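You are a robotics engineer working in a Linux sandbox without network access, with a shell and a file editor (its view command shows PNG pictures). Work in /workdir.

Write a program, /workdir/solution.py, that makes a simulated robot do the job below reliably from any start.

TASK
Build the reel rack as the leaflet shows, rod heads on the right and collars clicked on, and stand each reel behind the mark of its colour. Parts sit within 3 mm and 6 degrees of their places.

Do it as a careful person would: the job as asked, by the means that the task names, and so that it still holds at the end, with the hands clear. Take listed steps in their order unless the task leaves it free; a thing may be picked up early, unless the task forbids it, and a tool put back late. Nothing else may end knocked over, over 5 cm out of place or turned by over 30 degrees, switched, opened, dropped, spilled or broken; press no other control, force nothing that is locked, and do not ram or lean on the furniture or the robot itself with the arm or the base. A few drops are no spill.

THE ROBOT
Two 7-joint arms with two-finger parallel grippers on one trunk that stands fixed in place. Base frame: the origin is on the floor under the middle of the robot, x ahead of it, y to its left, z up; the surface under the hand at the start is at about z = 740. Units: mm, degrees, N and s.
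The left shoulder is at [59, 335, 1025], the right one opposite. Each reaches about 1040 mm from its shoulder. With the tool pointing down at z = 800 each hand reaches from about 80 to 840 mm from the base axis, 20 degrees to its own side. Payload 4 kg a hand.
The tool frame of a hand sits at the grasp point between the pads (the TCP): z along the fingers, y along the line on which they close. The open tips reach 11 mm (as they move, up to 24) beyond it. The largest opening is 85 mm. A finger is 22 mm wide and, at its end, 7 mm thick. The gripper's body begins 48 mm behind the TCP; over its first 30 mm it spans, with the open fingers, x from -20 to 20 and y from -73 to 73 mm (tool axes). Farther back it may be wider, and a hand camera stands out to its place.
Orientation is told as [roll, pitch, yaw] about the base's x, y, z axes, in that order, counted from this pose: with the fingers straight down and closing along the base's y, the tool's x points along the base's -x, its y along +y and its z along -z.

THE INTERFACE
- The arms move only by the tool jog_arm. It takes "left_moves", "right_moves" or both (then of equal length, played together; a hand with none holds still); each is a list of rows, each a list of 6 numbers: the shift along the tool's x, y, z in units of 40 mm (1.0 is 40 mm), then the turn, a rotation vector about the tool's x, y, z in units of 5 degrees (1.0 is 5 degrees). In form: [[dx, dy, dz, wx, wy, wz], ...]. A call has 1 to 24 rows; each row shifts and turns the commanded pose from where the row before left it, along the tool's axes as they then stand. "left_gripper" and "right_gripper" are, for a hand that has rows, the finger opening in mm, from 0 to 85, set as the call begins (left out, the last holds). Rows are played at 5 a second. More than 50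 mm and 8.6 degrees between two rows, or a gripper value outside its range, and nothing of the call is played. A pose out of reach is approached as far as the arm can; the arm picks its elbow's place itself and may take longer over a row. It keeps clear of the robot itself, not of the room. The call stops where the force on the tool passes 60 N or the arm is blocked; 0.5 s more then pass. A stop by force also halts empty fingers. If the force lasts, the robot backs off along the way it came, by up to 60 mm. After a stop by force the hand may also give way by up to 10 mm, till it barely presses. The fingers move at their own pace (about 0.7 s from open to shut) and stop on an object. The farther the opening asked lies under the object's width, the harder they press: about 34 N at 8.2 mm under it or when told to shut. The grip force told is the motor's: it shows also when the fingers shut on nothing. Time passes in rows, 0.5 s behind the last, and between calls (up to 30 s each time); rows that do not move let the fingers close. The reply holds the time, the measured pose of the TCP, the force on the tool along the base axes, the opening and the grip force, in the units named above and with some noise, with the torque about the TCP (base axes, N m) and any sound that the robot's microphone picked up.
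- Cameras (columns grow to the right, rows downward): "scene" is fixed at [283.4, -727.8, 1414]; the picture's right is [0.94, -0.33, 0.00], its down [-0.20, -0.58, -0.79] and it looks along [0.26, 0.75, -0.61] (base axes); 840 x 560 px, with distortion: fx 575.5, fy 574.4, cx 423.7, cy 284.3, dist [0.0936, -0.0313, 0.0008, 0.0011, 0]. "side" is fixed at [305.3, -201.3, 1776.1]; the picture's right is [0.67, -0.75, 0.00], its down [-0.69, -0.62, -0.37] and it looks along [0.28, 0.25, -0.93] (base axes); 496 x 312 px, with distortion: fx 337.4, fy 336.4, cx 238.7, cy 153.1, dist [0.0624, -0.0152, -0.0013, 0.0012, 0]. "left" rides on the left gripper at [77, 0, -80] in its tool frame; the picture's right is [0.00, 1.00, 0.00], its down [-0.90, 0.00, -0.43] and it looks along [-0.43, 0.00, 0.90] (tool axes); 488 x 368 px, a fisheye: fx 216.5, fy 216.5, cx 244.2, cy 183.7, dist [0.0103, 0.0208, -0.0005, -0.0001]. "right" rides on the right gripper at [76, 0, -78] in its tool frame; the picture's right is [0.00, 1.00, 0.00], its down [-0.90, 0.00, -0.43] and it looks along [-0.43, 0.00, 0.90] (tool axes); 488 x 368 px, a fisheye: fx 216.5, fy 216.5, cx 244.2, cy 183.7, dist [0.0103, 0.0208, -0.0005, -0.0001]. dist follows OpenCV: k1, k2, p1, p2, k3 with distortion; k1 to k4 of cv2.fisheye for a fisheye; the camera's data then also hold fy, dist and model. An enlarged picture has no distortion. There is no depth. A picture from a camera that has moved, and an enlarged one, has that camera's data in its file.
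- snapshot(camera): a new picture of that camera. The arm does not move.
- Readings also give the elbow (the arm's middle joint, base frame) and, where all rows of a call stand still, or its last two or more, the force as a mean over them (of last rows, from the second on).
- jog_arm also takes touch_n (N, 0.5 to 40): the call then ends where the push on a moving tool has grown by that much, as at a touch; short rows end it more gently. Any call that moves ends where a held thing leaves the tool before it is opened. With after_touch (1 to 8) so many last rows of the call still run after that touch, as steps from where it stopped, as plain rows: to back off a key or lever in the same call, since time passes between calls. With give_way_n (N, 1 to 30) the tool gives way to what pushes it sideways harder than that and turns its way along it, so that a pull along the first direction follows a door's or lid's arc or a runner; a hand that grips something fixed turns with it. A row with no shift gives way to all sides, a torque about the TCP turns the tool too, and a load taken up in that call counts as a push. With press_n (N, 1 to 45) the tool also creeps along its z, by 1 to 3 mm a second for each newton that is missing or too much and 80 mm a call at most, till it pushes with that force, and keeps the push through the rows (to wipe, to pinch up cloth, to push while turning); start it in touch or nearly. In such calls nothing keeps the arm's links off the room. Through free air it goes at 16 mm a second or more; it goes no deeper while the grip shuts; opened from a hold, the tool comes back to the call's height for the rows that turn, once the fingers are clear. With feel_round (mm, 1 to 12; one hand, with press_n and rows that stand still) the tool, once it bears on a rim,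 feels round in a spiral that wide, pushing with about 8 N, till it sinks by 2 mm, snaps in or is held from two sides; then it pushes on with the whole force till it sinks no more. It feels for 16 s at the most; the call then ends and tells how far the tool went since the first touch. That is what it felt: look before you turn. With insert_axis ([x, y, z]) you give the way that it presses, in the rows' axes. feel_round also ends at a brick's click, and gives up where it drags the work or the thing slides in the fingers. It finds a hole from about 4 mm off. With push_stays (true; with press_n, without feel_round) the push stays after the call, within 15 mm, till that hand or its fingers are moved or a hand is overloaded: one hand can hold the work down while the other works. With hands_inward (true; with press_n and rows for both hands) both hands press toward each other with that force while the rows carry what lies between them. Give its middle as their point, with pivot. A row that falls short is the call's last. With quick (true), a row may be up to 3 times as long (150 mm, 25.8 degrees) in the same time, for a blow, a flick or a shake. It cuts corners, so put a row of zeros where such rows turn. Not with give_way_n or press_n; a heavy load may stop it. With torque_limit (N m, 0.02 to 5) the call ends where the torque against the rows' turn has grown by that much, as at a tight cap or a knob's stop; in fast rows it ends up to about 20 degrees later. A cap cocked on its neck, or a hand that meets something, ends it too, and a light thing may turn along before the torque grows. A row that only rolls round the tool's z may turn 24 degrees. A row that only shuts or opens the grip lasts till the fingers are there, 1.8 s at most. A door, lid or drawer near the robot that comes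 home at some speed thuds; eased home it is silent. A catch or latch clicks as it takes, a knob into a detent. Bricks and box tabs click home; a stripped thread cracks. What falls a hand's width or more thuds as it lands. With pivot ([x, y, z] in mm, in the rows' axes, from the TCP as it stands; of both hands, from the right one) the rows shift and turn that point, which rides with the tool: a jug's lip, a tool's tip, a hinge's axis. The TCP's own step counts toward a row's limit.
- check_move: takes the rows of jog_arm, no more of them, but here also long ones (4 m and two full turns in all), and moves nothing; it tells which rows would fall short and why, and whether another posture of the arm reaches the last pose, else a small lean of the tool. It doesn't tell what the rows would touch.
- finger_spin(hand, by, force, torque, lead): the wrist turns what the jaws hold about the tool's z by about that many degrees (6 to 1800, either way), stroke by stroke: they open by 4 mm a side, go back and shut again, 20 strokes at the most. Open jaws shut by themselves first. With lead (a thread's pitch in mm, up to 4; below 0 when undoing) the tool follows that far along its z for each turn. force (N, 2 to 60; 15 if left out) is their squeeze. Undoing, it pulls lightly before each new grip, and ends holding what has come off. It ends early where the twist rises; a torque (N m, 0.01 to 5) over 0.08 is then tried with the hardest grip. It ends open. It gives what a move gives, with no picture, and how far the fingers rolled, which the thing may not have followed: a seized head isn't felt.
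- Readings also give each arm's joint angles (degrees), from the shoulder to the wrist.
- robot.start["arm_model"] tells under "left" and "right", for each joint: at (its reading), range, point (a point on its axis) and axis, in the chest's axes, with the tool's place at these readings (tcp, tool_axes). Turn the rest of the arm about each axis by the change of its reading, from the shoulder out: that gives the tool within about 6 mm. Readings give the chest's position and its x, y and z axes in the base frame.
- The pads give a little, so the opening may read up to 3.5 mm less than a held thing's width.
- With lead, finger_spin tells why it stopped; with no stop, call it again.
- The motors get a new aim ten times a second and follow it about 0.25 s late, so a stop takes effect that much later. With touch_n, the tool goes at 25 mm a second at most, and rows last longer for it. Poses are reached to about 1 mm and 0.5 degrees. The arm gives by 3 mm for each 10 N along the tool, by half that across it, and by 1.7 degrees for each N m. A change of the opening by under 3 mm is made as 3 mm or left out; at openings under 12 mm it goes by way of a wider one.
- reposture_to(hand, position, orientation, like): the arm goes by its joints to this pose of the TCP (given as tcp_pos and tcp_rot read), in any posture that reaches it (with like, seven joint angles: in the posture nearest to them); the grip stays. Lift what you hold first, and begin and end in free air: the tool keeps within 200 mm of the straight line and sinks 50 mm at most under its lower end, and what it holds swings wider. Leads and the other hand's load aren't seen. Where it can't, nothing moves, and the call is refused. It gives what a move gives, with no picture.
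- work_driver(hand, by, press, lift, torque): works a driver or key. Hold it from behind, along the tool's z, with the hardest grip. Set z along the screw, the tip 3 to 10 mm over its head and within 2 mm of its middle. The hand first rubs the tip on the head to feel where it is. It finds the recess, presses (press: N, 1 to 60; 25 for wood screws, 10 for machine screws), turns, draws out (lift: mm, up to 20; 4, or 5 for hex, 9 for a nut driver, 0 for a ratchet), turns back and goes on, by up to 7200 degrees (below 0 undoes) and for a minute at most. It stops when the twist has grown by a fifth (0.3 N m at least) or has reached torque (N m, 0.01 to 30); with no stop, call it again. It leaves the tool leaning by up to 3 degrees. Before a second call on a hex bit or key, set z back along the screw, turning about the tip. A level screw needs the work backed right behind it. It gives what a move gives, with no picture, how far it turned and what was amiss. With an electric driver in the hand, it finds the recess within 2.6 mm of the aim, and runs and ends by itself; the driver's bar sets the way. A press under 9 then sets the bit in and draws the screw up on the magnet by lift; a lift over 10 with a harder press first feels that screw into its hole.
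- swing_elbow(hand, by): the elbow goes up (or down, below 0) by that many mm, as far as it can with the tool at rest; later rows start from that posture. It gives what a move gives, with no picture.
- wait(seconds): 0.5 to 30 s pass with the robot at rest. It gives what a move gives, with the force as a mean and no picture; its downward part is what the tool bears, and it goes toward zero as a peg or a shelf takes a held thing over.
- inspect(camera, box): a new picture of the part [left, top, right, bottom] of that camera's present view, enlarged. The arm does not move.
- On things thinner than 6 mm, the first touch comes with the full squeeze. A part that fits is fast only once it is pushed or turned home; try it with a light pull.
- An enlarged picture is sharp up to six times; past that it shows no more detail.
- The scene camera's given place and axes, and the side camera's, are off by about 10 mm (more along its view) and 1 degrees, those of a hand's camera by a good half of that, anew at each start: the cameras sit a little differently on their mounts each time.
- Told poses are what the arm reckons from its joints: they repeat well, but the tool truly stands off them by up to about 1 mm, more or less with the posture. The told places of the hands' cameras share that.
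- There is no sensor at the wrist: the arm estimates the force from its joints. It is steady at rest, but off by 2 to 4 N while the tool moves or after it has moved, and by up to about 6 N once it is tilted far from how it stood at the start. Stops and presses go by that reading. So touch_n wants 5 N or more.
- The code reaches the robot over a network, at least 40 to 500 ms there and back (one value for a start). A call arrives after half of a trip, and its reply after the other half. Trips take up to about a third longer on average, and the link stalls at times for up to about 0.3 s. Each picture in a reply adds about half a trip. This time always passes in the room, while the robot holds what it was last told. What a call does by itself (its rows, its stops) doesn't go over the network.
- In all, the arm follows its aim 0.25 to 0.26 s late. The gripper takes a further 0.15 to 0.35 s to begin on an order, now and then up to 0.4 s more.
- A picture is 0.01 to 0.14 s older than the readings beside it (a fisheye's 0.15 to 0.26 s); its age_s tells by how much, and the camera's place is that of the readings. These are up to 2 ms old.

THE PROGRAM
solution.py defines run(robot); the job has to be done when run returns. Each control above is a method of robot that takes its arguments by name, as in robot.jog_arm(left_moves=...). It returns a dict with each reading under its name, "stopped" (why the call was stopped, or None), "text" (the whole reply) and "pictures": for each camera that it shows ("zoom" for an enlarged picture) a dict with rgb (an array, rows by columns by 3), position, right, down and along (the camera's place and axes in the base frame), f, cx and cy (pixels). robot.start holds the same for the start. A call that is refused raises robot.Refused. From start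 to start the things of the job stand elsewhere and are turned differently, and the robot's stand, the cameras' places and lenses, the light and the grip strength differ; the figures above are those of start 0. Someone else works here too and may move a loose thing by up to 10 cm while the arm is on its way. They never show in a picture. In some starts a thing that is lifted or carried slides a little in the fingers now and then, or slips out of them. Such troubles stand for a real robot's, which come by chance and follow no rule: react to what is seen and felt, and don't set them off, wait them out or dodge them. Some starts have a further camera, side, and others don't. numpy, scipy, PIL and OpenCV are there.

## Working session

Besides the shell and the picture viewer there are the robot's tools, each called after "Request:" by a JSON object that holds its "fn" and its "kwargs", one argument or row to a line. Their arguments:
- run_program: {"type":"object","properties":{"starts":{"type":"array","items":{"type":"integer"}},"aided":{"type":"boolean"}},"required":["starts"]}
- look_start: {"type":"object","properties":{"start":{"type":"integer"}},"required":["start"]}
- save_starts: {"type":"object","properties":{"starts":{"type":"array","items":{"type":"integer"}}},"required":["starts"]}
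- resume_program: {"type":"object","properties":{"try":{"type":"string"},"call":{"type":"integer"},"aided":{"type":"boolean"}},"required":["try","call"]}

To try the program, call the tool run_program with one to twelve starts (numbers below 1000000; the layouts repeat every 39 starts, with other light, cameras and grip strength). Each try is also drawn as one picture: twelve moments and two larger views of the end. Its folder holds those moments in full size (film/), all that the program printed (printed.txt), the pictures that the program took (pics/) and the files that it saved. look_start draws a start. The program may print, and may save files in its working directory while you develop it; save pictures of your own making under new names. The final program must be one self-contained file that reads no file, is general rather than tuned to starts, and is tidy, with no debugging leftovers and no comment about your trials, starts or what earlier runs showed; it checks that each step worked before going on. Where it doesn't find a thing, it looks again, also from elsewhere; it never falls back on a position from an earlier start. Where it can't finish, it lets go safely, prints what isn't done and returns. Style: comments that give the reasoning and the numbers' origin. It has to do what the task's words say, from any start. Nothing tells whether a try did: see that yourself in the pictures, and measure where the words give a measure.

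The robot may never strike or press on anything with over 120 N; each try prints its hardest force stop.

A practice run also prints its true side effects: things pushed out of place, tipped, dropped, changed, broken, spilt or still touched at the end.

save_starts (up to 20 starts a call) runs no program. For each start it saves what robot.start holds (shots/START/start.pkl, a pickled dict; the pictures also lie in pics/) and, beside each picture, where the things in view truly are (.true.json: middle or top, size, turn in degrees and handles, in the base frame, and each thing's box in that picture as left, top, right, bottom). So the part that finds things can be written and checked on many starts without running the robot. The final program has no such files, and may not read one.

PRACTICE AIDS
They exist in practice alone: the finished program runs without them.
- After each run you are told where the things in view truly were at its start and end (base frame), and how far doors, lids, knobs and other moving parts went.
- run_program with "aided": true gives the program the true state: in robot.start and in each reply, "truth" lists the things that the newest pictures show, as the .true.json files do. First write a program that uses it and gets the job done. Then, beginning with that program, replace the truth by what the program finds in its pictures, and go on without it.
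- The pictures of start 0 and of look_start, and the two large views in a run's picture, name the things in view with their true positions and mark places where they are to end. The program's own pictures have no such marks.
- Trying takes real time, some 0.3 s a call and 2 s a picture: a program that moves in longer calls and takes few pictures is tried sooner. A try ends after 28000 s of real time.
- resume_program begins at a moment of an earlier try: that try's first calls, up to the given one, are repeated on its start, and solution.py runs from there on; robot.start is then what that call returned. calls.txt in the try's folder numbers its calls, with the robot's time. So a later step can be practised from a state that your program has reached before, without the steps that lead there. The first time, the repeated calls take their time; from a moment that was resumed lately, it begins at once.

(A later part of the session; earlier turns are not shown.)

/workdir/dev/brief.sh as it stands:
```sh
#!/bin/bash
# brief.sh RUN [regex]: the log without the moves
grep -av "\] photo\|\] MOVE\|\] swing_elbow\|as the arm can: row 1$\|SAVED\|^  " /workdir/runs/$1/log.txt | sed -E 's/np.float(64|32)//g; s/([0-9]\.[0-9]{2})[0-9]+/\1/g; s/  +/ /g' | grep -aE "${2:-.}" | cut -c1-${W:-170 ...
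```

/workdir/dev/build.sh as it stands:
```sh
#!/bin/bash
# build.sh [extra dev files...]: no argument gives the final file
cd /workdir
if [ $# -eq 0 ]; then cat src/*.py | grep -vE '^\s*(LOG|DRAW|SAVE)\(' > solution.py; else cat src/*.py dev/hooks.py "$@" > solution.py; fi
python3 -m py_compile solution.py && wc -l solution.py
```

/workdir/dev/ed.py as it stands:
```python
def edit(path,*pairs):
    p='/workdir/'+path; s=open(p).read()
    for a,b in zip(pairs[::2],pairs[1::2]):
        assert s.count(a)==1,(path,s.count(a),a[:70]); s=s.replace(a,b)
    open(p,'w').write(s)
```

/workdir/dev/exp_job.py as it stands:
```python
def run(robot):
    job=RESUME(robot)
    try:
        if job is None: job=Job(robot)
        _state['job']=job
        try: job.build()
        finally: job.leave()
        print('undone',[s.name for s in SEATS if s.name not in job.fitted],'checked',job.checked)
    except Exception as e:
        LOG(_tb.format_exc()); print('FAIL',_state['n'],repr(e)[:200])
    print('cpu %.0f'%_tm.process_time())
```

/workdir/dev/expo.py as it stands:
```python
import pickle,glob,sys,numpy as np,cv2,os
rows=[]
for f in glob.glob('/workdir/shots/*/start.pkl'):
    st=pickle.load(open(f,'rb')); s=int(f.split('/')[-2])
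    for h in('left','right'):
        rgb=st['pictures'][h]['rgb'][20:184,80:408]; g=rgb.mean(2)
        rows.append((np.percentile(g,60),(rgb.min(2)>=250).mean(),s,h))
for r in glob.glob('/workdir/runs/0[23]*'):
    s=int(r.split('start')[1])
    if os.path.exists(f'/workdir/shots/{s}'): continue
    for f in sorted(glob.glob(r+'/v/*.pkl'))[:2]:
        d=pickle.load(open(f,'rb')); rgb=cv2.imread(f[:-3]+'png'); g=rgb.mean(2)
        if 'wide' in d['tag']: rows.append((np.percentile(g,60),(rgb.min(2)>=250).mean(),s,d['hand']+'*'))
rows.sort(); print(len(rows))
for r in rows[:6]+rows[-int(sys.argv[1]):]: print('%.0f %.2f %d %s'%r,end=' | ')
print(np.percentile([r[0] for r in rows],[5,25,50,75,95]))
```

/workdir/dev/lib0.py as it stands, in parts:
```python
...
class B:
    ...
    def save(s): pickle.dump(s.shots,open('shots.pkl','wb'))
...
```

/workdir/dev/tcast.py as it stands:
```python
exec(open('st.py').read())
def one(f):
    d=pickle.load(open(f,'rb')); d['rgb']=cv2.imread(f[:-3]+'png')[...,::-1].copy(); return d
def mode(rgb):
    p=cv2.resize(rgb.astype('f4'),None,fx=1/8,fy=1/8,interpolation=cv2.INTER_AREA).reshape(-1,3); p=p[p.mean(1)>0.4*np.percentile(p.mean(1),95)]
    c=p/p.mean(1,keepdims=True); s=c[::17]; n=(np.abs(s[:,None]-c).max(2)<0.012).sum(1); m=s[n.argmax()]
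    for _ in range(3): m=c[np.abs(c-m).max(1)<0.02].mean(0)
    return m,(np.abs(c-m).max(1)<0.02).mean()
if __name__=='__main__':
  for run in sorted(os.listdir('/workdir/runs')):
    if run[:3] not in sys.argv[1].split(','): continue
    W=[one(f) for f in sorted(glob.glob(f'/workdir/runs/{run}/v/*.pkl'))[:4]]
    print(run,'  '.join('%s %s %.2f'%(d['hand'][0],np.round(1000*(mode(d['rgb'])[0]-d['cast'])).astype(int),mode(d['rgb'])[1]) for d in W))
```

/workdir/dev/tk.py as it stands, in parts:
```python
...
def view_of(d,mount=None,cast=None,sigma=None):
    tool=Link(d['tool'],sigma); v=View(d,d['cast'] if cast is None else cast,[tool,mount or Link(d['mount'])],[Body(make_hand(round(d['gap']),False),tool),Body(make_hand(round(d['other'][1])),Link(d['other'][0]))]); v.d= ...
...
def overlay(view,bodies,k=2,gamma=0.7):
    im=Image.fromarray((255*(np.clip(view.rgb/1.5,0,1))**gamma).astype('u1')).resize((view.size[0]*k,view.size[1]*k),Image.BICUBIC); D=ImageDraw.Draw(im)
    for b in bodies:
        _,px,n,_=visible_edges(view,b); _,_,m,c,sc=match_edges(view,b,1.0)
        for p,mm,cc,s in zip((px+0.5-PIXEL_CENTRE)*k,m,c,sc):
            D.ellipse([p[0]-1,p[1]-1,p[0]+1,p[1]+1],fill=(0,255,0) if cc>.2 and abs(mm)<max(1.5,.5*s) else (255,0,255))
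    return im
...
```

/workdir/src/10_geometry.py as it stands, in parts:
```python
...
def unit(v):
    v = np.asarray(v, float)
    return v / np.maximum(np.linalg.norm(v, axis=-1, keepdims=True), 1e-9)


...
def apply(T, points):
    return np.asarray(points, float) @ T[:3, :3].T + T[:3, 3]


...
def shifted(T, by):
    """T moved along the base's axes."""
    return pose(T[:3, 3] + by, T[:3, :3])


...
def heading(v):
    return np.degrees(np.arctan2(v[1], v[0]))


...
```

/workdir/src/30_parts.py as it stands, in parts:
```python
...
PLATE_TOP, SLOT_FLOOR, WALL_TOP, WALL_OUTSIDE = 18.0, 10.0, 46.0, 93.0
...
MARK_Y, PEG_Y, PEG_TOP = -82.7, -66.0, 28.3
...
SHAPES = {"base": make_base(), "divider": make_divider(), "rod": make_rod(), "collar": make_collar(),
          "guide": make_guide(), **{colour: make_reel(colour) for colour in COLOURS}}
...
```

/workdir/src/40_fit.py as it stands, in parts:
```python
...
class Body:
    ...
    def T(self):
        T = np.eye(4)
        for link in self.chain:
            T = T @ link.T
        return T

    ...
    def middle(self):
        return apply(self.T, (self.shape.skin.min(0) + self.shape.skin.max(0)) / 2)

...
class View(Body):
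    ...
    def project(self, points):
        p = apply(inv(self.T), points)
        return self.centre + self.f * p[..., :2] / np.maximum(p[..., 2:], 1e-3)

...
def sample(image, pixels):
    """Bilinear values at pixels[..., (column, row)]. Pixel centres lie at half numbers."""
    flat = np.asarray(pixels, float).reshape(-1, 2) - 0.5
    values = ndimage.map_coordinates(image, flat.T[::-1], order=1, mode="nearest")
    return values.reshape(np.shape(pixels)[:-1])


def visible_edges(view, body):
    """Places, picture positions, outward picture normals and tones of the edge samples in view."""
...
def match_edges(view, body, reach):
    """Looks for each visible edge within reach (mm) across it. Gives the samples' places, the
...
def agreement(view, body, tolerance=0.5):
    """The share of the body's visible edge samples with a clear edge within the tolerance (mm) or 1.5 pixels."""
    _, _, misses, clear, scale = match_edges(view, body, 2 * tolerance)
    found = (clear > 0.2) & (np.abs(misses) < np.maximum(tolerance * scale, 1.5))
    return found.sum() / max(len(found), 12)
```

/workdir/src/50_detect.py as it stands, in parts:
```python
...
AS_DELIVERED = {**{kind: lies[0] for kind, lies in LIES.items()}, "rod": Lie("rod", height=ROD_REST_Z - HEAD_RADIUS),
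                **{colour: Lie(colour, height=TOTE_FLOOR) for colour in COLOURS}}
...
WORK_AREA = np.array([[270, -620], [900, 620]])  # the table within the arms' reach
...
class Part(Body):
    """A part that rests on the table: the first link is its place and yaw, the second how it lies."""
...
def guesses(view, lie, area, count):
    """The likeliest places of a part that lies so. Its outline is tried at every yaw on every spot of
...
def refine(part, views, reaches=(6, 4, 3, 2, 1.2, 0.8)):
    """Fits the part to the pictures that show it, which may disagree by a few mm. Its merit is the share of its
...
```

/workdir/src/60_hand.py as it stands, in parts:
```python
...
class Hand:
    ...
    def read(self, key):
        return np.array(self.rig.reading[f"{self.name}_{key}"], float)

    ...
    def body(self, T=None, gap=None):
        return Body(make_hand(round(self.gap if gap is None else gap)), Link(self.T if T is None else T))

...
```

View /workdir/tmp/m.png

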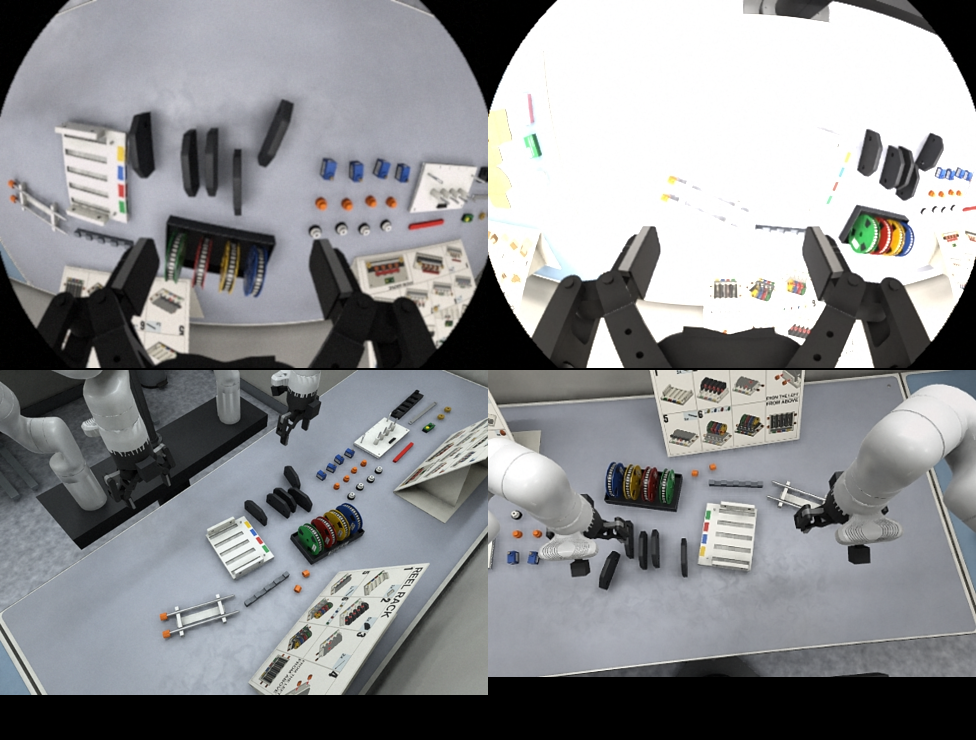

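```bash
cd /workdir && cat > dev/expo2.py <<'E'
import pickle,glob,sys,numpy as np,cv2,os
for run in sys.argv[1:]:
  for h in('left','right'):
    out=[]
    for f in sorted(glob.glob(f'/workdir/runs/{run}/v/*.pkl'),key=lambda f:int(f.split('/')[-1][:-4])):
        d=pickle.load(open(f,'rb'))
        if d['hand']!=h: continue
        rgb=cv2.imread(f[:-3]+'png'); g=rgb.mean(2); out.append('%s%.0f/%.0f'%(d['tag'].split('/')[0][0],np.percentile(g,60),100*(rgb.min(2)>=250).mean()))
    print(run,h,' '.join(out[:45]))
E
python3 dev/expo2.py 032_start117 032_start118 026_start395
```

```text
032_start117 left c157/0 c153/0 b158/0 b161/0 b169/0 p149/0 p156/0 b142/0 p135/0 p127/0 a108/0 m160/0 f160/0 p154/0 p130/0 a66/0 m157/0 f151/0 p160/0 p143/0 a53/0 m142/0 f138/0 p136/0 p135/0 a37/0 m121/0 f144/0 p132/0 p127/0 a37/0 m98/0 f144/0 w149/0 w141/0 w149/0 w142/0 p134/0 p95/0 p140/0 p81/0 m75/0 f71/0 p116/0 p75/0
032_start117 right c146/0 c153/0 b176/0 b172/0 b173/0 w149/0 f152/0 w161/0 f141/0 w151/0 f147/0 w141/0 f125/0 w128/0 f124/0 p151/0 f66/0 p154/0 f92/0 w105/0 w110/0 w123/0 f113/0 w137/0 f149/0 w160/0 f81/0 w142/0 f63/0 w155/0 f86/0 w142/0
032_start118 left c156/0 c153/0 c167/0 c156/0 c159/0 c158/0 c148/0 c159/0 c157/0 c147/0 c160/0 c152/0 c167/2 c155/0 c162/0 c157/0 c160/0 c165/0 c147/0 c156/0 c145/0 c156/0 c160/0 c160/0 c159/0 c157/0
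032_start118 right c255/86 c255/72 b255/84 c255/88 c255/72 c255/74 c255/79 b255/85 c255/89 c255/72 c255/72 c255/76 b255/82 b255/84 c255/89 c255/72 c255/73 c255/78 b255/85 c255/89 c255/73 c255/70 c255/78 b255/88 c255/88 c255/70 c255/67 c255/76 b255/85 c255/90 c255/71 c255/68 c255/75 b255/87
026_start395 left c171/0 c143/0 b183/0 b151/0 b150/0 p140/0 p126/0 a107/0 m162/0 f151/0 p163/0 p140/0 a46/0 m156/0 f149/0 p138/0 p132/0 a40/0 m142/0 f142/0 p147/0 p133/0 a36/0 m111/0 f138/0 p144/0 p140/0 a34/0 m78/0 f143/0 w161/0 w147/0 w172/0 w139/0 p137/0 p152/0 p94/0 p167/0 p97/0 m89/0 f64/0 p154/0 p118/0 p176/0 p97/0
026_start395 right c181/0 c195/1 b209/5 b168/0 b170/0 p216/8 p201/4 b213/5 w182/1 f174/0 w206/3 f190/2 w192/1 f188/2 w166/0 f162/0 w153/0 f157/0 p195/1 f96/0 p185/1 f123/0 w133/0 w122/0 w161/0 f140/0 w180/0 f167/0 w175/0 f89/0 w185/0 f75/0 w190/0 f119/0 w182/0
```

Request:
{"fn": "save_starts", "kwargs": {
  "starts": [429,430,431,432,433,434,435,436,437,438,439,440,441,442,443,444,445,446,447,448]
}}

```text
shots/429: start.pkl, pics/000_scene.true.json, pics/000_right.true.json, pics/000_left.true.json, pics/000_side.true.json
shots/430: start.pkl, pics/000_scene.true.json, pics/000_right.true.json, pics/000_left.true.json, pics/000_side.true.json
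shots/431: start.pkl, pics/000_scene.true.json, pics/000_right.true.json, pics/000_left.true.json, pics/000_side.true.json
shots/432: start.pkl, pics/000_scene.true.json, pics/000_right.true.json, pics/000_left.true.json, pics/000_side.true.json
shots/433: start.pkl, pics/000_scene.true.json, pics/000_right.true.json, pics/000_left.true.json, pics/000_side.true.json
shots/434: start.pkl, pics/000_scene.true.json, pics/000_right.true.json, pics/000_left.true.json, pics/000_side.true.json
shots/435: start.pkl, pics/000_scene.true.json, pics/000_right.true.json, pics/000_left.true.json, pics/000_side.true.json
shots/436: start.pkl, pics/000_scene.true.json, pics/000_right.true.json, pics/000_left.true.json, pics/000_side.true.json
shots/437: start.pkl, pics/000_scene.true.json, pics/000_right.true.json, pics/000_left.true.json, pics/000_side.true.json
shots/438: start.pkl, pics/000_scene.true.json, pics/000_right.true.json, pics/000_left.true.json, pics/000_side.true.json
shots/439: start.pkl, pics/000_scene.true.json, pics/000_right.true.json, pics/000_left.true.json, pics/000_side.true.json
shots/440: start.pkl, pics/000_scene.true.json, pics/000_right.true.json, pics/000_left.true.json, pics/000_side.true.json
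shots/441: start.pkl, pics/000_scene.true.json, pics/000_right.true.json, pics/000_left.true.json, pics/000_side.true.json
shots/442: start.pkl, pics/000_scene.true.json, pics/000_right.true.json, pics/000_left.true.json, pics/000_side.true.json
shots/443: start.pkl, pics/000_scene.true.json, pics/000_right.true.json, pics/000_left.true.json, pics/000_side.true.json
shots/444: start.pkl, pics/000_scene.true.json, pics/000_right.true.json, pics/000_left.true.json, pics/000_side.true.json
shots/445: start.pkl, pics/000_scene.true.json, pics/000_right.true.json, pics/000_left.true.json, pics/000_side.true.json
shots/446: start.pkl, pics/000_scene.true.json, pics/000_right.true.json, pics/000_left.true.json, pics/000_side.true.json
shots/447: start.pkl, pics/000_scene.true.json, pics/000_right.true.json, pics/000_left.true.json, pics/000_side.true.json
shots/448: start.pkl, pics/000_scene.true.json, pics/000_right.true.json, pics/000_left.true.json, pics/000_side.true.json
```

Request:
{"fn": "save_starts", "kwargs": {
  "starts": [468,469,470,471,472,473,474,475,476,477,478,479,480,481,482,483,484,485,486,487]
}}

```text
shots/468: start.pkl, pics/000_scene.true.json, pics/000_right.true.json, pics/000_left.true.json, pics/000_side.true.json
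shots/469: start.pkl, pics/000_scene.true.json, pics/000_right.true.json, pics/000_left.true.json, pics/000_side.true.json
shots/470: start.pkl, pics/000_scene.true.json, pics/000_right.true.json, pics/000_left.true.json, pics/000_side.true.json
shots/471: start.pkl, pics/000_scene.true.json, pics/000_right.true.json, pics/000_left.true.json, pics/000_side.true.json
shots/472: start.pkl, pics/000_scene.true.json, pics/000_right.true.json, pics/000_left.true.json, pics/000_side.true.json
shots/473: start.pkl, pics/000_scene.true.json, pics/000_right.true.json, pics/000_left.true.json, pics/000_side.true.json
shots/474: start.pkl, pics/000_scene.true.json, pics/000_right.true.json, pics/000_left.true.json, pics/000_side.true.json
shots/475: start.pkl, pics/000_scene.true.json, pics/000_right.true.json, pics/000_left.true.json, pics/000_side.true.json
shots/476: start.pkl, pics/000_scene.true.json, pics/000_right.true.json, pics/000_left.true.json, pics/000_side.true.json
shots/477: start.pkl, pics/000_scene.true.json, pics/000_right.true.json, pics/000_left.true.json, pics/000_side.true.json
shots/478: start.pkl, pics/000_scene.true.json, pics/000_right.true.json, pics/000_left.true.json, pics/000_side.true.json
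shots/479: start.pkl, pics/000_scene.true.json, pics/000_right.true.json, pics/000_left.true.json, pics/000_side.true.json
shots/480: start.pkl, pics/000_scene.true.json, pics/000_right.true.json, pics/000_left.true.json, pics/000_side.true.json
shots/481: start.pkl, pics/000_scene.true.json, pics/000_right.true.json, pics/000_left.true.json, pics/000_side.true.json
shots/482: start.pkl, pics/000_scene.true.json, pics/000_right.true.json, pics/000_left.true.json, pics/000_side.true.json
shots/483: start.pkl, pics/000_scene.true.json, pics/000_right.true.json, pics/000_left.true.json, pics/000_side.true.json
shots/484: start.pkl, pics/000_scene.true.json, pics/000_right.true.json, pics/000_left.true.json, pics/000_side.true.json
shots/485: start.pkl, pics/000_scene.true.json, pics/000_right.true.json, pics/000_left.true.json, pics/000_side.true.json
shots/486: start.pkl, pics/000_scene.true.json, pics/000_right.true.json, pics/000_left.true.json, pics/000_side.true.json
shots/487: start.pkl, pics/000_scene.true.json, pics/000_right.true.json, pics/000_left.true.json, pics/000_side.true.json
```

Request:
{"fn": "save_starts", "kwargs": {
  "starts": [507,508,509,510,511,512,513,514,515,516,517,518,519,520,521,522,523,524,525,526]
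}}

```text
shots/507: start.pkl, pics/000_scene.true.json, pics/000_right.true.json, pics/000_left.true.json, pics/000_side.true.json
shots/508: start.pkl, pics/000_scene.true.json, pics/000_right.true.json, pics/000_left.true.json, pics/000_side.true.json
shots/509: start.pkl, pics/000_scene.true.json, pics/000_right.true.json, pics/000_left.true.json, pics/000_side.true.json
shots/510: start.pkl, pics/000_scene.true.json, pics/000_right.true.json, pics/000_left.true.json, pics/000_side.true.json
shots/511: start.pkl, pics/000_scene.true.json, pics/000_right.true.json, pics/000_left.true.json, pics/000_side.true.json
shots/512: start.pkl, pics/000_scene.true.json, pics/000_right.true.json, pics/000_left.true.json, pics/000_side.true.json
shots/513: start.pkl, pics/000_scene.true.json, pics/000_right.true.json, pics/000_left.true.json, pics/000_side.true.json
shots/514: start.pkl, pics/000_scene.true.json, pics/000_right.true.json, pics/000_left.true.json, pics/000_side.true.json
shots/515: start.pkl, pics/000_scene.true.json, pics/000_right.true.json, pics/000_left.true.json, pics/000_side.true.json
shots/516: start.pkl, pics/000_scene.true.json, pics/000_right.true.json, pics/000_left.true.json, pics/000_side.true.json
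shots/517: start.pkl, pics/000_scene.true.json, pics/000_right.true.json, pics/000_left.true.json, pics/000_side.true.json
shots/518: start.pkl, pics/000_scene.true.json, pics/000_right.true.json, pics/000_left.true.json, pics/000_side.true.json
shots/519: start.pkl, pics/000_scene.true.json, pics/000_right.true.json, pics/000_left.true.json, pics/000_side.true.json
shots/520: start.pkl, pics/000_scene.true.json, pics/000_right.true.json, pics/000_left.true.json, pics/000_side.true.json
shots/521: start.pkl, pics/000_scene.true.json, pics/000_right.true.json, pics/000_left.true.json, pics/000_side.true.json
shots/522: start.pkl, pics/000_scene.true.json, pics/000_right.true.json, pics/000_left.true.json, pics/000_side.true.json
shots/523: start.pkl, pics/000_scene.true.json, pics/000_right.true.json, pics/000_left.true.json, pics/000_side.true.json
shots/524: start.pkl, pics/000_scene.true.json, pics/000_right.true.json, pics/000_left.true.json, pics/000_side.true.json
shots/525: start.pkl, pics/000_scene.true.json, pics/000_right.true.json, pics/000_left.true.json, pics/000_side.true.json
shots/526: start.pkl, pics/000_scene.true.json, pics/000_right.true.json, pics/000_left.true.json, pics/000_side.true.json
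```

Request:
{"fn": "save_starts", "kwargs": {
  "starts": [546,547,548,549,550,551,552,553,554,555,556,557,558,559,560,561,562,563,564,565]
}}

```text
shots/546: start.pkl, pics/000_scene.true.json, pics/000_right.true.json, pics/000_left.true.json, pics/000_side.true.json
shots/547: start.pkl, pics/000_scene.true.json, pics/000_right.true.json, pics/000_left.true.json, pics/000_side.true.json
shots/548: start.pkl, pics/000_scene.true.json, pics/000_right.true.json, pics/000_left.true.json, pics/000_side.true.json
shots/549: start.pkl, pics/000_scene.true.json, pics/000_right.true.json, pics/000_left.true.json, pics/000_side.true.json
shots/550: start.pkl, pics/000_scene.true.json, pics/000_right.true.json, pics/000_left.true.json, pics/000_side.true.json
shots/551: start.pkl, pics/000_scene.true.json, pics/000_right.true.json, pics/000_left.true.json, pics/000_side.true.json
shots/552: start.pkl, pics/000_scene.true.json, pics/000_right.true.json, pics/000_left.true.json, pics/000_side.true.json
shots/553: start.pkl, pics/000_scene.true.json, pics/000_right.true.json, pics/000_left.true.json, pics/000_side.true.json
shots/554: start.pkl, pics/000_scene.true.json, pics/000_right.true.json, pics/000_left.true.json, pics/000_side.true.json
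shots/555: start.pkl, pics/000_scene.true.json, pics/000_right.true.json, pics/000_left.true.json, pics/000_side.true.json
shots/556: start.pkl, pics/000_scene.true.json, pics/000_right.true.json, pics/000_left.true.json, pics/000_side.true.json
shots/557: start.pkl, pics/000_scene.true.json, pics/000_right.true.json, pics/000_left.true.json, pics/000_side.true.json
shots/558: start.pkl, pics/000_scene.true.json, pics/000_right.true.json, pics/000_left.true.json, pics/000_side.true.json
shots/559: start.pkl, pics/000_scene.true.json, pics/000_right.true.json, pics/000_left.true.json, pics/000_side.true.json
shots/560: start.pkl, pics/000_scene.true.json, pics/000_right.true.json, pics/000_left.true.json, pics/000_side.true.json
shots/561: start.pkl, pics/000_scene.true.json, pics/000_right.true.json, pics/000_left.true.json, pics/000_side.true.json
shots/562: start.pkl, pics/000_scene.true.json, pics/000_right.true.json, pics/000_left.true.json, pics/000_side.true.json
shots/563: start.pkl, pics/000_scene.true.json, pics/000_right.true.json, pics/000_left.true.json, pics/000_side.true.json
shots/564: start.pkl, pics/000_scene.true.json, pics/000_right.true.json, pics/000_left.true.json, pics/000_side.true.json
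shots/565: start.pkl, pics/000_scene.true.json, pics/000_right.true.json, pics/000_left.true.json, pics/000_side.true.json
```

```bash
cd /workdir; python3 dev/expo.py 24
```

```text
358
126 0.00 398 left | 136 0.00 96 left* | 138 0.00 48 left* | 140 0.00 0 left | 140 0.00 48 right* | 142 0.00 89 right* | 213 0.05 515 right | 214 0.02 391 left | 217 0.03 23 left | 218 0.00 442 right | 219 0.01 429 right | 220 0.03 478 right | 220 0.01 486 left | 220 0.06 393 right | 221 0.04 558 right | 223 0.05 509 left | 224 0.06 6 right | 229 0.10 510 right | 231 0.02 482 right | 231 0.04 549 right | 232 0.09 448 right | 237 0.14 20 right | 243 0.11 482 left | 245 0.16 432 right | 247 0.09 50 right* | 247 0.10 50 right* | 252 0.41 553 right | 252 0.41 395 right | 252 0.42 513 right | 255 0.86 118 right* | [147.66666667 165.33333333 179.33333333 193.91666667 219.71666667]
```

```bash
cd /workdir/dev && cat > t61.py <<'E'
exec(open('tcast.py').read().split("if __name__")[0])
run='032_start118'
ims=[]
for n in (9,26,42,44):
    d=one(f'/workdir/runs/{run}/v/%03d.pkl'%n); v=view_of(d)
    lie=AS_DELIVERED['base']; area=np.array([564,-96])+[[-170],[170]]
    starts=[shifted(T, depth * unit(apply(T, (0, MARK_Y, PLATE_TOP)) - v.T[:3, 3])) for T in guesses(v, lie, area, 2) for depth in (-12, 0, 12)]
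    found=[refine(Part(lie, T, [10, 10, 10, 0.7, 0.7, 8]), [v], (8, 6, 4, 3, 2, 1.2, 0.8)) for T in starts]
    print(n,d['cast'],[(p.middle.round(1).tolist(),round(heading(p.T[:3,0]),1),round(float(p.merit),2)) for p in found])
    b=max(found,key=lambda p:p.merit); ims.append(overlay(v,[b],1))
    pts,px,nm,tones=visible_edges(v,b); _,_,m,c,sc=match_edges(v,b,1.0); ok=(c>.2)&(np.abs(m)<np.maximum(.5*sc,1.5))
    white=d['rgb'].min(2)
    for thr in (250,245,235):
        w=np.min([sample(white.astype('f4'),px+k*nm) for k in(-3,0,3)],0)>=thr
        print('   ',thr,len(ok),ok.sum(),(w&~ok).sum(),'%.2f'%(ok.sum()/(~w|ok).sum()),{t:round(float(np.median(m[ok&(tones==t)])),2) for t in set(tones[ok])})
M=Image.new('RGB',(976,976))
for i,im in enumerate(ims): M.paste(im.resize((488,488)),((i%2)*488,(i//2)*488))
M.save('/workdir/tmp/m.png')
E
python3 t61.py
```

```text
9 [1.   0.99 1.  ] [([564.6, -99.4, 759.9], np.float64(167.1), 0.53), ([564.6, -99.4, 759.9], np.float64(167.1), 0.53), ([564.6, -99.4, 759.8], np.float64(167.1), 0.53), ([555.3, -98.2, 767.5], np.float64(167.2), 0.21), ([553.7, -96.8, 760.2], np.float64(167.1), 0.24), ([552.7, -95.9, 755.0], np.float64(167.1), 0.2)]
    250 621 331 272 0.95 {np.str_('red'): -0.65, np.str_('light'): 0.18, np.str_('dark'): -0.16, np.str_('blue'): -0.62, np.str_('yellow'): -0.36, np.str_('green'): -0.55}
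    245 621 331 286 0.99 {np.str_('red'): -0.65, np.str_('light'): 0.18, np.str_('dark'): -0.16, np.str_('blue'): -0.62, np.str_('yellow'): -0.36, np.str_('green'): -0.55}
    235 621 331 290 1.00 {np.str_('red'): -0.65, np.str_('light'): 0.18, np.str_('dark'): -0.16, np.str_('blue'): -0.62, np.str_('yellow'): -0.36, np.str_('green'): -0.55}
26 [1.   0.99 1.  ] [([564.4, -99.4, 759.6], np.float64(167.1), 0.53), ([564.4, -99.4, 759.6], np.float64(167.1), 0.53), ([564.4, -99.4, 759.6], np.float64(167.1), 0.53), ([555.0, -98.1, 767.1], np.float64(167.2), 0.21), ([553.4, -96.8, 760.0], np.float64(167.1), 0.24), ([552.5, -95.9, 754.9], np.float64(167.0), 0.21)]
    250 621 328 280 0.96 {np.str_('red'): -0.6, np.str_('light'): 0.16, np.str_('dark'): -0.15, np.str_('blue'): -0.63, np.str_('yellow'): -0.38, np.str_('green'): -0.57}
    245 621 328 288 0.98 {np.str_('red'): -0.6, np.str_('light'): 0.16, np.str_('dark'): -0.15, np.str_('blue'): -0.63, np.str_('yellow'): -0.38, np.str_('green'): -0.57}
    235 621 328 292 1.00 {np.str_('red'): -0.6, np.str_('light'): 0.16, np.str_('dark'): -0.15, np.str_('blue'): -0.63, np.str_('yellow'): -0.38, np.str_('green'): -0.57}
42 [1.   0.99 1.  ] [([564.6, -98.9, 759.3], np.float64(167.1), 0.58), ([564.6, -98.9, 759.3], np.float64(167.1), 0.58), ([564.6, -98.9, 759.3], np.float64(167.1), 0.58), ([557.1, -100.1, 776.5], np.float64(167.1), 0.2), ([553.7, -96.4, 759.9], np.float64(167.1), 0.26), ([552.6, -95.3, 754.5], np.float64(167.1), 0.23)]
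    250 621 360 231 0.92 {np.str_('red'): -0.58, np.str_('light'): 0.12, np.str_('dark'): -0.19, np.str_('blue'): -0.6, np.str_('yellow'): -0.34, np.str_('green'): -0.56}
    245 621 360 257 0.99 {np.str_('red'): -0.58, np.str_('light'): 0.12, np.str_('dark'): -0.19, np.str_('blue'): -0.6, np.str_('yellow'): -0.34, np.str_('green'): -0.56}
    235 621 360 260 1.00 {np.str_('red'): -0.58, np.str_('light'): 0.12, np.str_('dark'): -0.19, np.str_('blue'): -0.6, np.str_('yellow'): -0.34, np.str_('green'): -0.56}
44 [1.   0.99 1.  ] [([559.0, -98.8, 759.3], np.float64(167.1), 0.53), ([559.0, -98.8, 759.3], np.float64(167.1), 0.53), ([559.0, -98.8, 759.3], np.float64(167.1), 0.53), ([550.4, -97.1, 761.5], np.float64(167.2), 0.21), ([550.4, -97.1, 761.4], np.float64(167.2), 0.21), ([547.4, -95.4, 754.9], np.float64(167.0), 0.24)]
    250 621 328 262 0.91 {np.str_('red'): -0.78, np.str_('light'): 0.14, np.str_('dark'): -0.12, np.str_('blue'): -0.73, np.str_('yellow'): -0.46, np.str_('green'): -0.78}
    245 621 328 273 0.94 {np.str_('red'): -0.78, np.str_('light'): 0.14, np.str_('dark'): -0.12, np.str_('blue'): -0.73, np.str_('yellow'): -0.46, np.str_('green'): -0.78}
    235 621 328 285 0.98 {np.str_('red'): -0.78, np.str_('light'): 0.14, np.str_('dark'): -0.12, np.str_('blue'): -0.73, np.str_('yellow'): -0.46, np.str_('green'): -0.78}
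```

View /workdir/tmp/m.png

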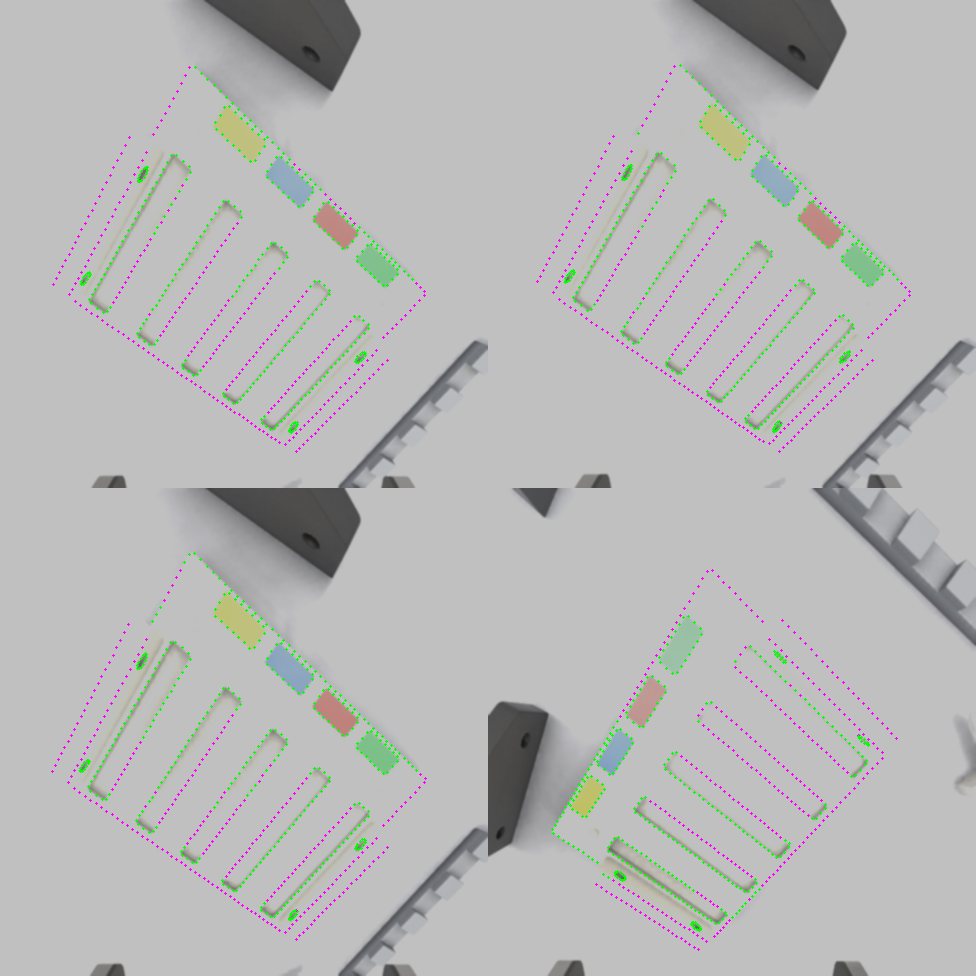

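```bash
cd /workdir/dev && cat > p1.py <<'E'
from ed import edit
edit('src/40_fit.py','''    """The share of the body's visible edge samples with a clear edge within the tolerance (mm) or 1.5 pixels."""
    _, _, misses, clear, scale = match_edges(view, body, 2 * tolerance)
    found = (clear > 0.2) & (np.abs(misses) < np.maximum(tolerance * scale, 1.5))
    return found.sum() / max(len(found), 12)
''','''    """The share of the body's visible edge samples with a clear edge within the tolerance (mm) or 1.5 pixels.
    Up to three quarters of the white base may be lost in glare."""
    points, _, misses, clear, scale = match_edges(view, body, 2 * tolerance)
    found = (clear > 0.2) & (np.abs(misses) < np.maximum(tolerance * scale, 1.5))
    columns, rows = view.project(points).astype(int).T
    lost = view.glare[rows, columns] & ~found & (body.shape is SHAPES["base"])
    return found.sum() / max(np.sum(~lost), len(found) / 4, 12)
''')
E
python3 p1.py; cat > t62.py <<'E'
exec(open('tcast.py').read().split("if __name__")[0])
run='032_start118'
for n in (2,3,6,9,44,20,23):
    d=one(f'/workdir/runs/{run}/v/%03d.pkl'%n); v=view_of(d)
    lie=AS_DELIVERED['base']; area=WORK_AREA
    starts=[shifted(T, depth * unit(apply(T, (0, MARK_Y, PLATE_TOP)) - v.T[:3, 3])) for T in guesses(v, lie, area, 2) for depth in (-12, 0, 12)]
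    found=[refine(Part(lie, T, [10, 10, 10, 0.7, 0.7, 8]), [v], (8, 6, 4, 3, 2, 1.2, 0.8)) for T in starts]
    print(n,d['hand'],[(p.middle.round().astype(int).tolist(),round(float(p.merit),2)) for p in found])
E
python3 t62.py; cd ..; dev/build.sh dev/exp_job.py
```

```text
2 left [([569, -93, 771], 0.98), ([569, -93, 771], 0.98), ([569, -93, 771], 0.98), ([569, -93, 771], 0.98), ([569, -93, 771], 0.98), ([579, -100, 745], 0.43)]
3 right []
6 right [([763, 68, 780], 0.21), ([771, 68, 770], 0.24), ([773, 69, 761], 0.21), ([632, 156, 776], 0.12), ([638, 161, 763], 0.11), ([644, 170, 752], 0.14)]
9 right [([565, -99, 760], 1.0), ([565, -99, 760], 1.0), ([565, -99, 760], 1.0), ([557, -101, 777], 0.73), ([554, -97, 760], 0.87), ([553, -96, 755], 0.82)]
44 right [([559, -99, 759], 1.0), ([559, -99, 759], 1.0), ([559, -99, 759], 1.0), ([567, -104, 777], 0.67), ([570, -102, 761], 0.78), ([569, -99, 744], 0.7)]
20 right [([560, -101, 764], 0.91), ([561, -101, 763], 0.93), ([561, -101, 763], 0.93), ([556, -106, 784], 0.56), ([556, -106, 783], 0.56), ([561, -101, 763], 0.93)]
23 right [([564, -100, 759], 1.0), ([564, -100, 759], 1.0), ([564, -100, 759], 1.0), ([564, -100, 759], 1.0), ([564, -100, 759], 1.0), ([564, -100, 759], 1.0)]
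2135 solution.py
```

Request:
{"fn": "run_program", "kwargs": {
  "starts": [118]
}}

```text
start 118: the program ran to its end; ended at 951 s after 329 calls; force stops 0; side effects: none; picture: runs/037_start118/film.png
truly, at the start (base frame, mm): reel rack base middle [564.0, -96.0, 763.0], turned 167.0 degrees; black divider middle [496.0, 239.0, 771.0], turned -111.0 degrees; black divider middle [579.0, 183.0, 771.0], turned -90.0 degrees; black divider middle [543.0, 145.0, 771.0], turned -93.0 degrees; black divider middle [544.0, 110.0, 771.0], turned -91.0 degrees; black divider middle [511.0, 32.0, 771.0], turned -93.0 degrees; steel rod middle [627.0, -319.0, 758.0], turned -29.0 degrees; steel rod middle [672.0, -341.0, 758.0], turned -29.0 degrees; grey tape guide middle [728.0, -137.0, 750.0], turned 82.0 degrees; blue reel middle [753.0, 213.0, 793.0], turned 23.0 degrees; yellow reel middle [742.0, 164.0, 793.0], turned 23.0 degrees; red reel middle [730.0, 114.0, 793.0], turned 23.0 degrees; green reel middle [719.0, 65.0, 793.0], turned 23.0 degrees; orange collar middle [776.0, -16.0, 749.0], turned 58.0 degrees; orange collar middle [791.0, -72.0, 749.0], turned 88.0 degrees; blue servo middle [557.0, 337.0, 757.0], turned -93.0 degrees
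truly, at the end (base frame, mm): reel rack base middle [371.0, -81.0, 763.0], turned -90.0 degrees; black divider middle [548.0, -133.0, 746.0], turned 90.0 degrees; black divider middle [388.0, -118.0, 781.0], turned -89.0 degrees; black divider middle [387.0, -81.0, 781.0], turned -90.0 degrees; black divider middle [387.0, -45.0, 781.0], turned -90.0 degrees; black divider middle [387.0, -9.0, 781.0], turned -90.0 degrees; steel rod middle [627.0, -319.0, 758.0], turned -29.0 degrees; steel rod middle [672.0, -341.0, 758.0], turned -29.0 degrees; grey tape guide middle [728.0, -137.0, 750.0], turned 82.0 degrees; blue reel middle [753.0, 213.0, 793.0], turned 23.0 degrees; yellow reel middle [742.0, 164.0, 793.0], turned 23.0 degrees; red reel middle [730.0, 114.0, 793.0], turned 23.0 degrees; green reel middle [719.0, 65.0, 793.0], turned 23.0 degrees; orange collar middle [776.0, -16.0, 749.0], turned 58.0 degrees; orange collar middle [791.0, -72.0, 749.0], turned 88.0 degrees; blue servo middle [554.0, 449.0, 757.0], turned -97.0 degrees
divider 1: the divider 1 does not sit right
divider 5: stopped in row 8 (left hand): the held thing left the tool; the commanded pose is now the measured one
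divider 5: room had to be made round the divider 5
divider 5: there is no good grasp on the divider 5
divider 5: there is no good grasp on the divider 5
divider 5: there is no good grasp on the divider 5
divider 5: there is no good grasp on the divider 5
divider 5: there is no good grasp on the divider 5
undone ['divider 5', 'back rod', 'front rod', 'back collar', 'front collar', 'tape guide', 'green reel', 'red reel', 'blue reel', 'yellow reel'] checked False
cpu 691
```

```bash
cd /workdir; W=520 dev/brief.sh 037_start118 | grep -v "second look\|TEXT" | sed -E "s/\('(green|red|blue|yellow)'[^)]*\),? ?//g" | cut -c1-330 | head -90
```

```text
[0 0s] ===== finding the parts cpu 1 rss 97
[20 33s] offset left [-0.42 0.56 -0.01] [1. 1. 1. 1. 1. 1.]
[20 33s] offset right [ 0.4 -0.53 0. ] [1. 1. 1. 1. 1. 1.]
[20 33s] survey [('divider', 0, 495.0, 237.0, 771.0, 1.0), ('divider', 0, 579.0, 182.0, 771.0, 1.0), ('divider', 0, 510.0, 31.0, 771.0, 0.99), ('divider', 0, 543.0, 143.0, 771.0, 0.82), ('divider', 0, 544.0, 109.0, 771.0, 0.76), ('guide', 0, 727.0, -138.0, 750.0, 0.85), ('collar', 0, 776.0, -16.0, 749.0, 1.0), ('collar', 0, 791.
[20 33s] ===== placing the base cpu 26 rss 356
[25 66s] find_again base merit 1.00 [562.97 -96.8 764.5 ] yaw 167.0 true None
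[25 66s] grasp right [ 0. 0. -0.] width 60.2
[30 74s] carry base via [ 495. -145.27] length 180 fall [18. 18. 18. 18. 18.]
[38 88s] find_again base merit 1.00 [404.12 -99.89 764.5 ] yaw -89.7 true None
[38 88s] ===== divider 1 cpu 27 rss 356
[41 96s] find_again divider merit 0.95 [509.45 32.79 771. ] yaw 87.3 true None
[41 96s] grasp left [0. 0. 0.] width 12
[46 103s] carry divider via [540. 19.36] length 79 fall [32. 32.]
[48 106s] align [1.] [ 0.14 0.4 -0.31 0.02 0.01 -0.02]
[53 116s] measure divider 1 [1. 1.] [0.81 0.95] slide [ 0.74 0.43 -0.7 -0.17 0.53 0.04] rack [-0.66 0. -0.02 -0.1 -0.01 0.04]
[58 123s] short 0.8 side [-0.3 -0.24 -0.82 -0.16 0.43 -0.2 ]
[59 126s] pushed 0.8
[65 132s] align [1. 0.8] [ 0.42 0.06 -0.17 -0.03 -0.03 0. ]
[65 132s] sits divider 1 [0.62 0.75] [ 0.43 0.92 2.86 -0.06 -0.13 -0.22] true None
[65 132s] SETBACK divider 1 the divider 1 does not sit right
[74 149s] survey [('divider', 0, 495.0, 238.0, 771.0, 1.0), ('divider', 0, 579.0, 182.0, 771.0, 0.98), ('divider', 0, 543.0, 144.0, 771.0, 0.8), ('divider', 0, 544.0, 109.0, 771.0, 0.76), ('guide', 0, 728.0, -138.0, 750.0, 0.89), ('collar', 0, 776.0, -16.0, 749.0, 1.0), ('collar', 0, 792.0, -73.0, 749.0, 0.99), ('collar', 0, 625
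[79 189s] align [0.99 0.97] [ 0.27 -0.47 -0.15 -0.06 -0.09 0.13]
[79 189s] sits divider 1 [0.92 0.94] [-0.32 -0.18 0.84 -0.19 0.08 0.28] true None
[79 189s] ===== divider 2 cpu 57 rss 356
[82 196s] find_again divider merit 0.99 [543.77 110.08 771. ] yaw 89.1 true None
[82 196s] grasp left [0. 0. 0.] width 12
[87 203s] carry divider via [544.8 23.78] length 173 fall [32. 32. 32. 32.]
[89 207s] align [0.99] [-0.41 -0.01 -0.31 -0.02 0.03 -0.14]
[94 215s] measure divider 2 [1. 0.99] [0.88 0.98] slide [ 0.41 0.68 0.38 0.4 0.21 -0.02] rack [-0.06 -0.2 -0.66 -0.11 0.02 0.09]
[99 222s] short 0.2 side [-0.39 -0.09 -0.16 0.17 0.12 -0.07]
[100 225s] pushed 0.2
[106 231s] align [1. 0.93] [ 0.19 -0. -0.44 -0.04 0.01 0. ]
[106 231s] sits divider 2 [0.96 0.84] [ 0.37 -0.04 -0.73 0.59 -0.07 -0.01] true None
[106 231s] ===== divider 3 cpu 59 rss 356
[108 234s] find_again divider merit 1.00 [542.53 143.71 771. ] yaw 87.6 true None
[108 234s] grasp left [ 0. 0. -0.] width 12
[114 243s] carry divider via [544.17 22.18] length 243 fall [32. 32. 32. 32. 32. 32.]
[116 248s] align [1.] [-0.35 0.17 -0.17 -0.05 -0.01 -0.07]
[120 253s] measure divider 3 [1. 1.] [0.85 0.94] slide [0.02 0.53 0.35 0.5 0.36 0.09] rack [-0.12 -0.77 -0.86 -0.08 0.01 0.04]
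[125 260s] short 0.3 side [-0.4 -0.12 -0.31 0.09 0.23 0.01]
[126 263s] pushed 0.3
[132 268s] align [1. 1.] [ 0.26 0.59 -0.63 -0.05 -0.01 0.04]
[132 268s] sits divider 3 [0.95 0.91] [ 0.55 -0.14 -0.69 0.25 -0.24 0.03] true None
[132 268s] ===== divider 4 cpu 60 rss 356
[134 272s] find_again divider merit 1.00 [578.53 181.36 771. ] yaw 90.1 true None
[134 272s] grasp left [0. 0. 0.] width 12
[140 281s] carry divider via [562.14 22.81] length 319 fall [32. 32. 32. 32. 32. 32. 32.]
[143 287s] align [0.99] [ 0.05 0.09 -0.07 -0.01 -0.02 -0.09]
[147 292s] measure divider 4 [0.98 0.99] [0.85 0.91] slide [ 0.86 0.07 -0.32 0.16 -0.01 -0.2 ] rack [-0.3 -0.31 -0.5 -0.06 0.02 0.06]
[152 299s] short 0.0 side [ 0.18 -0.5 -0.02 -0.06 -0.05 -0.08]
[153 302s] pushed 0.0
[159 308s] align [0.96 0.91] [ 0.25 0. -0.32 -0.02 -0.02 0.05]
[159 308s] sits divider 4 [0.94 0.81] [ 0.59 0.13 -0.68 0.56 -0.17 -0.06] true None
[159 308s] ===== divider 5 cpu 62 rss 356
[161 311s] find_again divider merit 1.00 [495.46 237.95 771. ] yaw 69.4 true None
[161 311s] grasp left [0. 0. 0.] width 12
[167 320s] carry divider via [540. 7.58] length 415 fall [32. 32. 32. 32. 32. 32. 32. 32. 32.]
[169 328s] SETBACK divider 5 stopped in row 8 (left hand): the held thing left the tool; the commanded pose is now the measured one
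[178 344s] survey [('divider', 2, 547.0, -133.0, 746.0, 1.0), ('guide', 0, 728.0, -138.0, 750.0, 0.85), ('collar', 0, 777.0, -16.0, 749.0, 1.0), ('collar', 0, 792.0, -73.0, 749.0, 0.99), ('collar', 0, 625.0, 447.0, 749.0, 0.98), ('collar', 0, 629.0, 503.0, 749.0, 0.93), ('collar', 0, 630.0, 393.0, 749.0, 0.93), ('collar', 0, 628
[183 383s] align [0.97 1. ] [ 0.09 -0.21 0.4 -0.08 -0.07 0.18]
[183 383s] sits divider 1 [0.88 0.9 ] [ 0.65 0.18 -0.22 -0.22 -0.39 0.19] true None
[183 383s] sits divider 2 [0.87 0.8 ] [ 1. -0.14 -0.24 0.15 -0.46 -0.02] true None
[183 383s] sits divider 3 [0.7 0.8] [ 0.87 -0.23 -0.1 -0.05 -0.28 0.05] true None
[183 383s] sits divider 4 [0.92 0.85] [ 0.02 -0.13 -0.07 -0.22 0.67 0.34] true None
[190 398s] study divider [ 547.27 -133.38 745.95] [(2, array([ 547., -134., 746.]), 1.0)] true None
[190 398s] ===== divider 5 cpu 103 rss 356
[195 442s] SETBACK divider 5 room had to be made round the divider 5
[209 460s] survey [('divider', 2, 547.0, -134.0, 746.0, 1.0), ('guide', 0, 728.0, -138.0, 750.0, 0.81), ('collar', 0, 792.0, -73.0, 749.0, 1.0), ('collar', 0, 776.0, -16.0, 749.0, 0.95), ('collar', 0, 626.0, 447.0, 749.0, 0.93), ('collar', 0, 629.0, 503.0, 749.0, 0.91), ('collar', 0, 631.0, 392.0, 749.0, 0.85), ('collar', 0, 628
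[214 500s] align [0.97 1. ] [-0.63 -0.88 0.18 -0.08 -0.04 0.12]
[214 500s] sits divider 1 [0.89 0.95] [ 0.87 0.7 -0.13 -0.04 -0.4 -0.03] true None
[214 500s] sits divider 2 [0.87 0.68] [ 0.28 0.31 0.4 -0.21 -0.06 -0.43] true None
[214 500s] sits divider 3 [0.62 0.84] [-0.26 -0.16 0.04 -0.22 0.36 0.99] true None
[214 500s] sits divider 4 [0.9 0.88] [-0.02 0.58 0.16 0.08 0.08 0.78] true None
[222 517s] study divider [ 547.41 -133.64 745.83] [(2, array([ 547., -134., 746.]), 1.0)] true None
[222 517s] ===== divider 5 cpu 211 rss 356
[222 517s] SETBACK divider 5 there is no good grasp on the divider 5
[235 559s] survey [('divider', 2, 548.0, -134.0, 746.0, 1.0), ('guide', 0, 728.0, -138.0, 750.0, 0.84), ('collar', 0, 792.0, -73.0, 749.0, 1.0), ('collar', 0, 777.0, -16.0, 748.0, 0.95), ('collar', 0, 626.0, 448.0, 749.0, 0.94), ('collar', 0, 629.0, 504.0, 749.0, 0.94), ('collar', 0, 631.0, 393.0, 749.0, 0.88), ('collar', 0, 628
[241 601s] align [0.98 1. ] [-0.29 -0.65 0.02 -0.06 0. 0.1 ]
[241 601s] sits divider 1 [0.86 0.95] [ 0.91 0.66 -0.04 -0.04 -0.54 0.01] true None
[241 601s] sits divider 2 [0.85 0.71] [ 0.34 0.28 0.5 -0.14 -0.28 -0.47] true None
[241 601s] sits divider 3 [0.55 0.84] [-0.14 -0.11 0.1 -0.1 0.14 1.08] true None
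[241 601s] sits divider 4 [0.9 0.92] [ 0.02 0.57 0.3 0.08 -0.12 0.73] true None
[248 617s] study divider [ 547.7 -133.57 745.82] [(2, array([ 547., -133., 746.]), 1.0)] true None
[248 617s] ===== divider 5 cpu 325 rss 356
[248 617s] SETBACK divider 5 there is no good grasp on the divider 5
[261 660s] survey [('divider', 2, 547.0, -134.0, 746.0, 1.0), ('guide', 0, 728.0, -138.0, 750.0, 0.83), ('collar', 0, 792.0, -73.0, 749.0, 1.0), ('collar', 0, 777.0, -16.0, 748.0, 0.95), ('collar', 0, 625.0, 448.0, 749.0, 0.94), ('collar', 0, 629.0, 504.0, 749.0, 0.89), ('collar', 0, 627.0, 337.0, 749.0, 0.86), ('collar', 0, 629
[267 702s] align [0.97 0.99] [-0.54 -0.69 0.28 -0.05 -0.05 0.09]
[267 702s] sits divider 1 [0.89 0.92] [ 0.86 0.66 -0.06 -0. -0.41 -0.02] true None
[267 702s] sits divider 2 [0.87 0.68] [ 0.29 0.29 0.45 -0.16 -0.05 -0.35] true None
[267 702s] sits divider 3 [0.81 0.63] [-0.52 -0.37 0.33 0.38 -0.4 -0.47] true None
```

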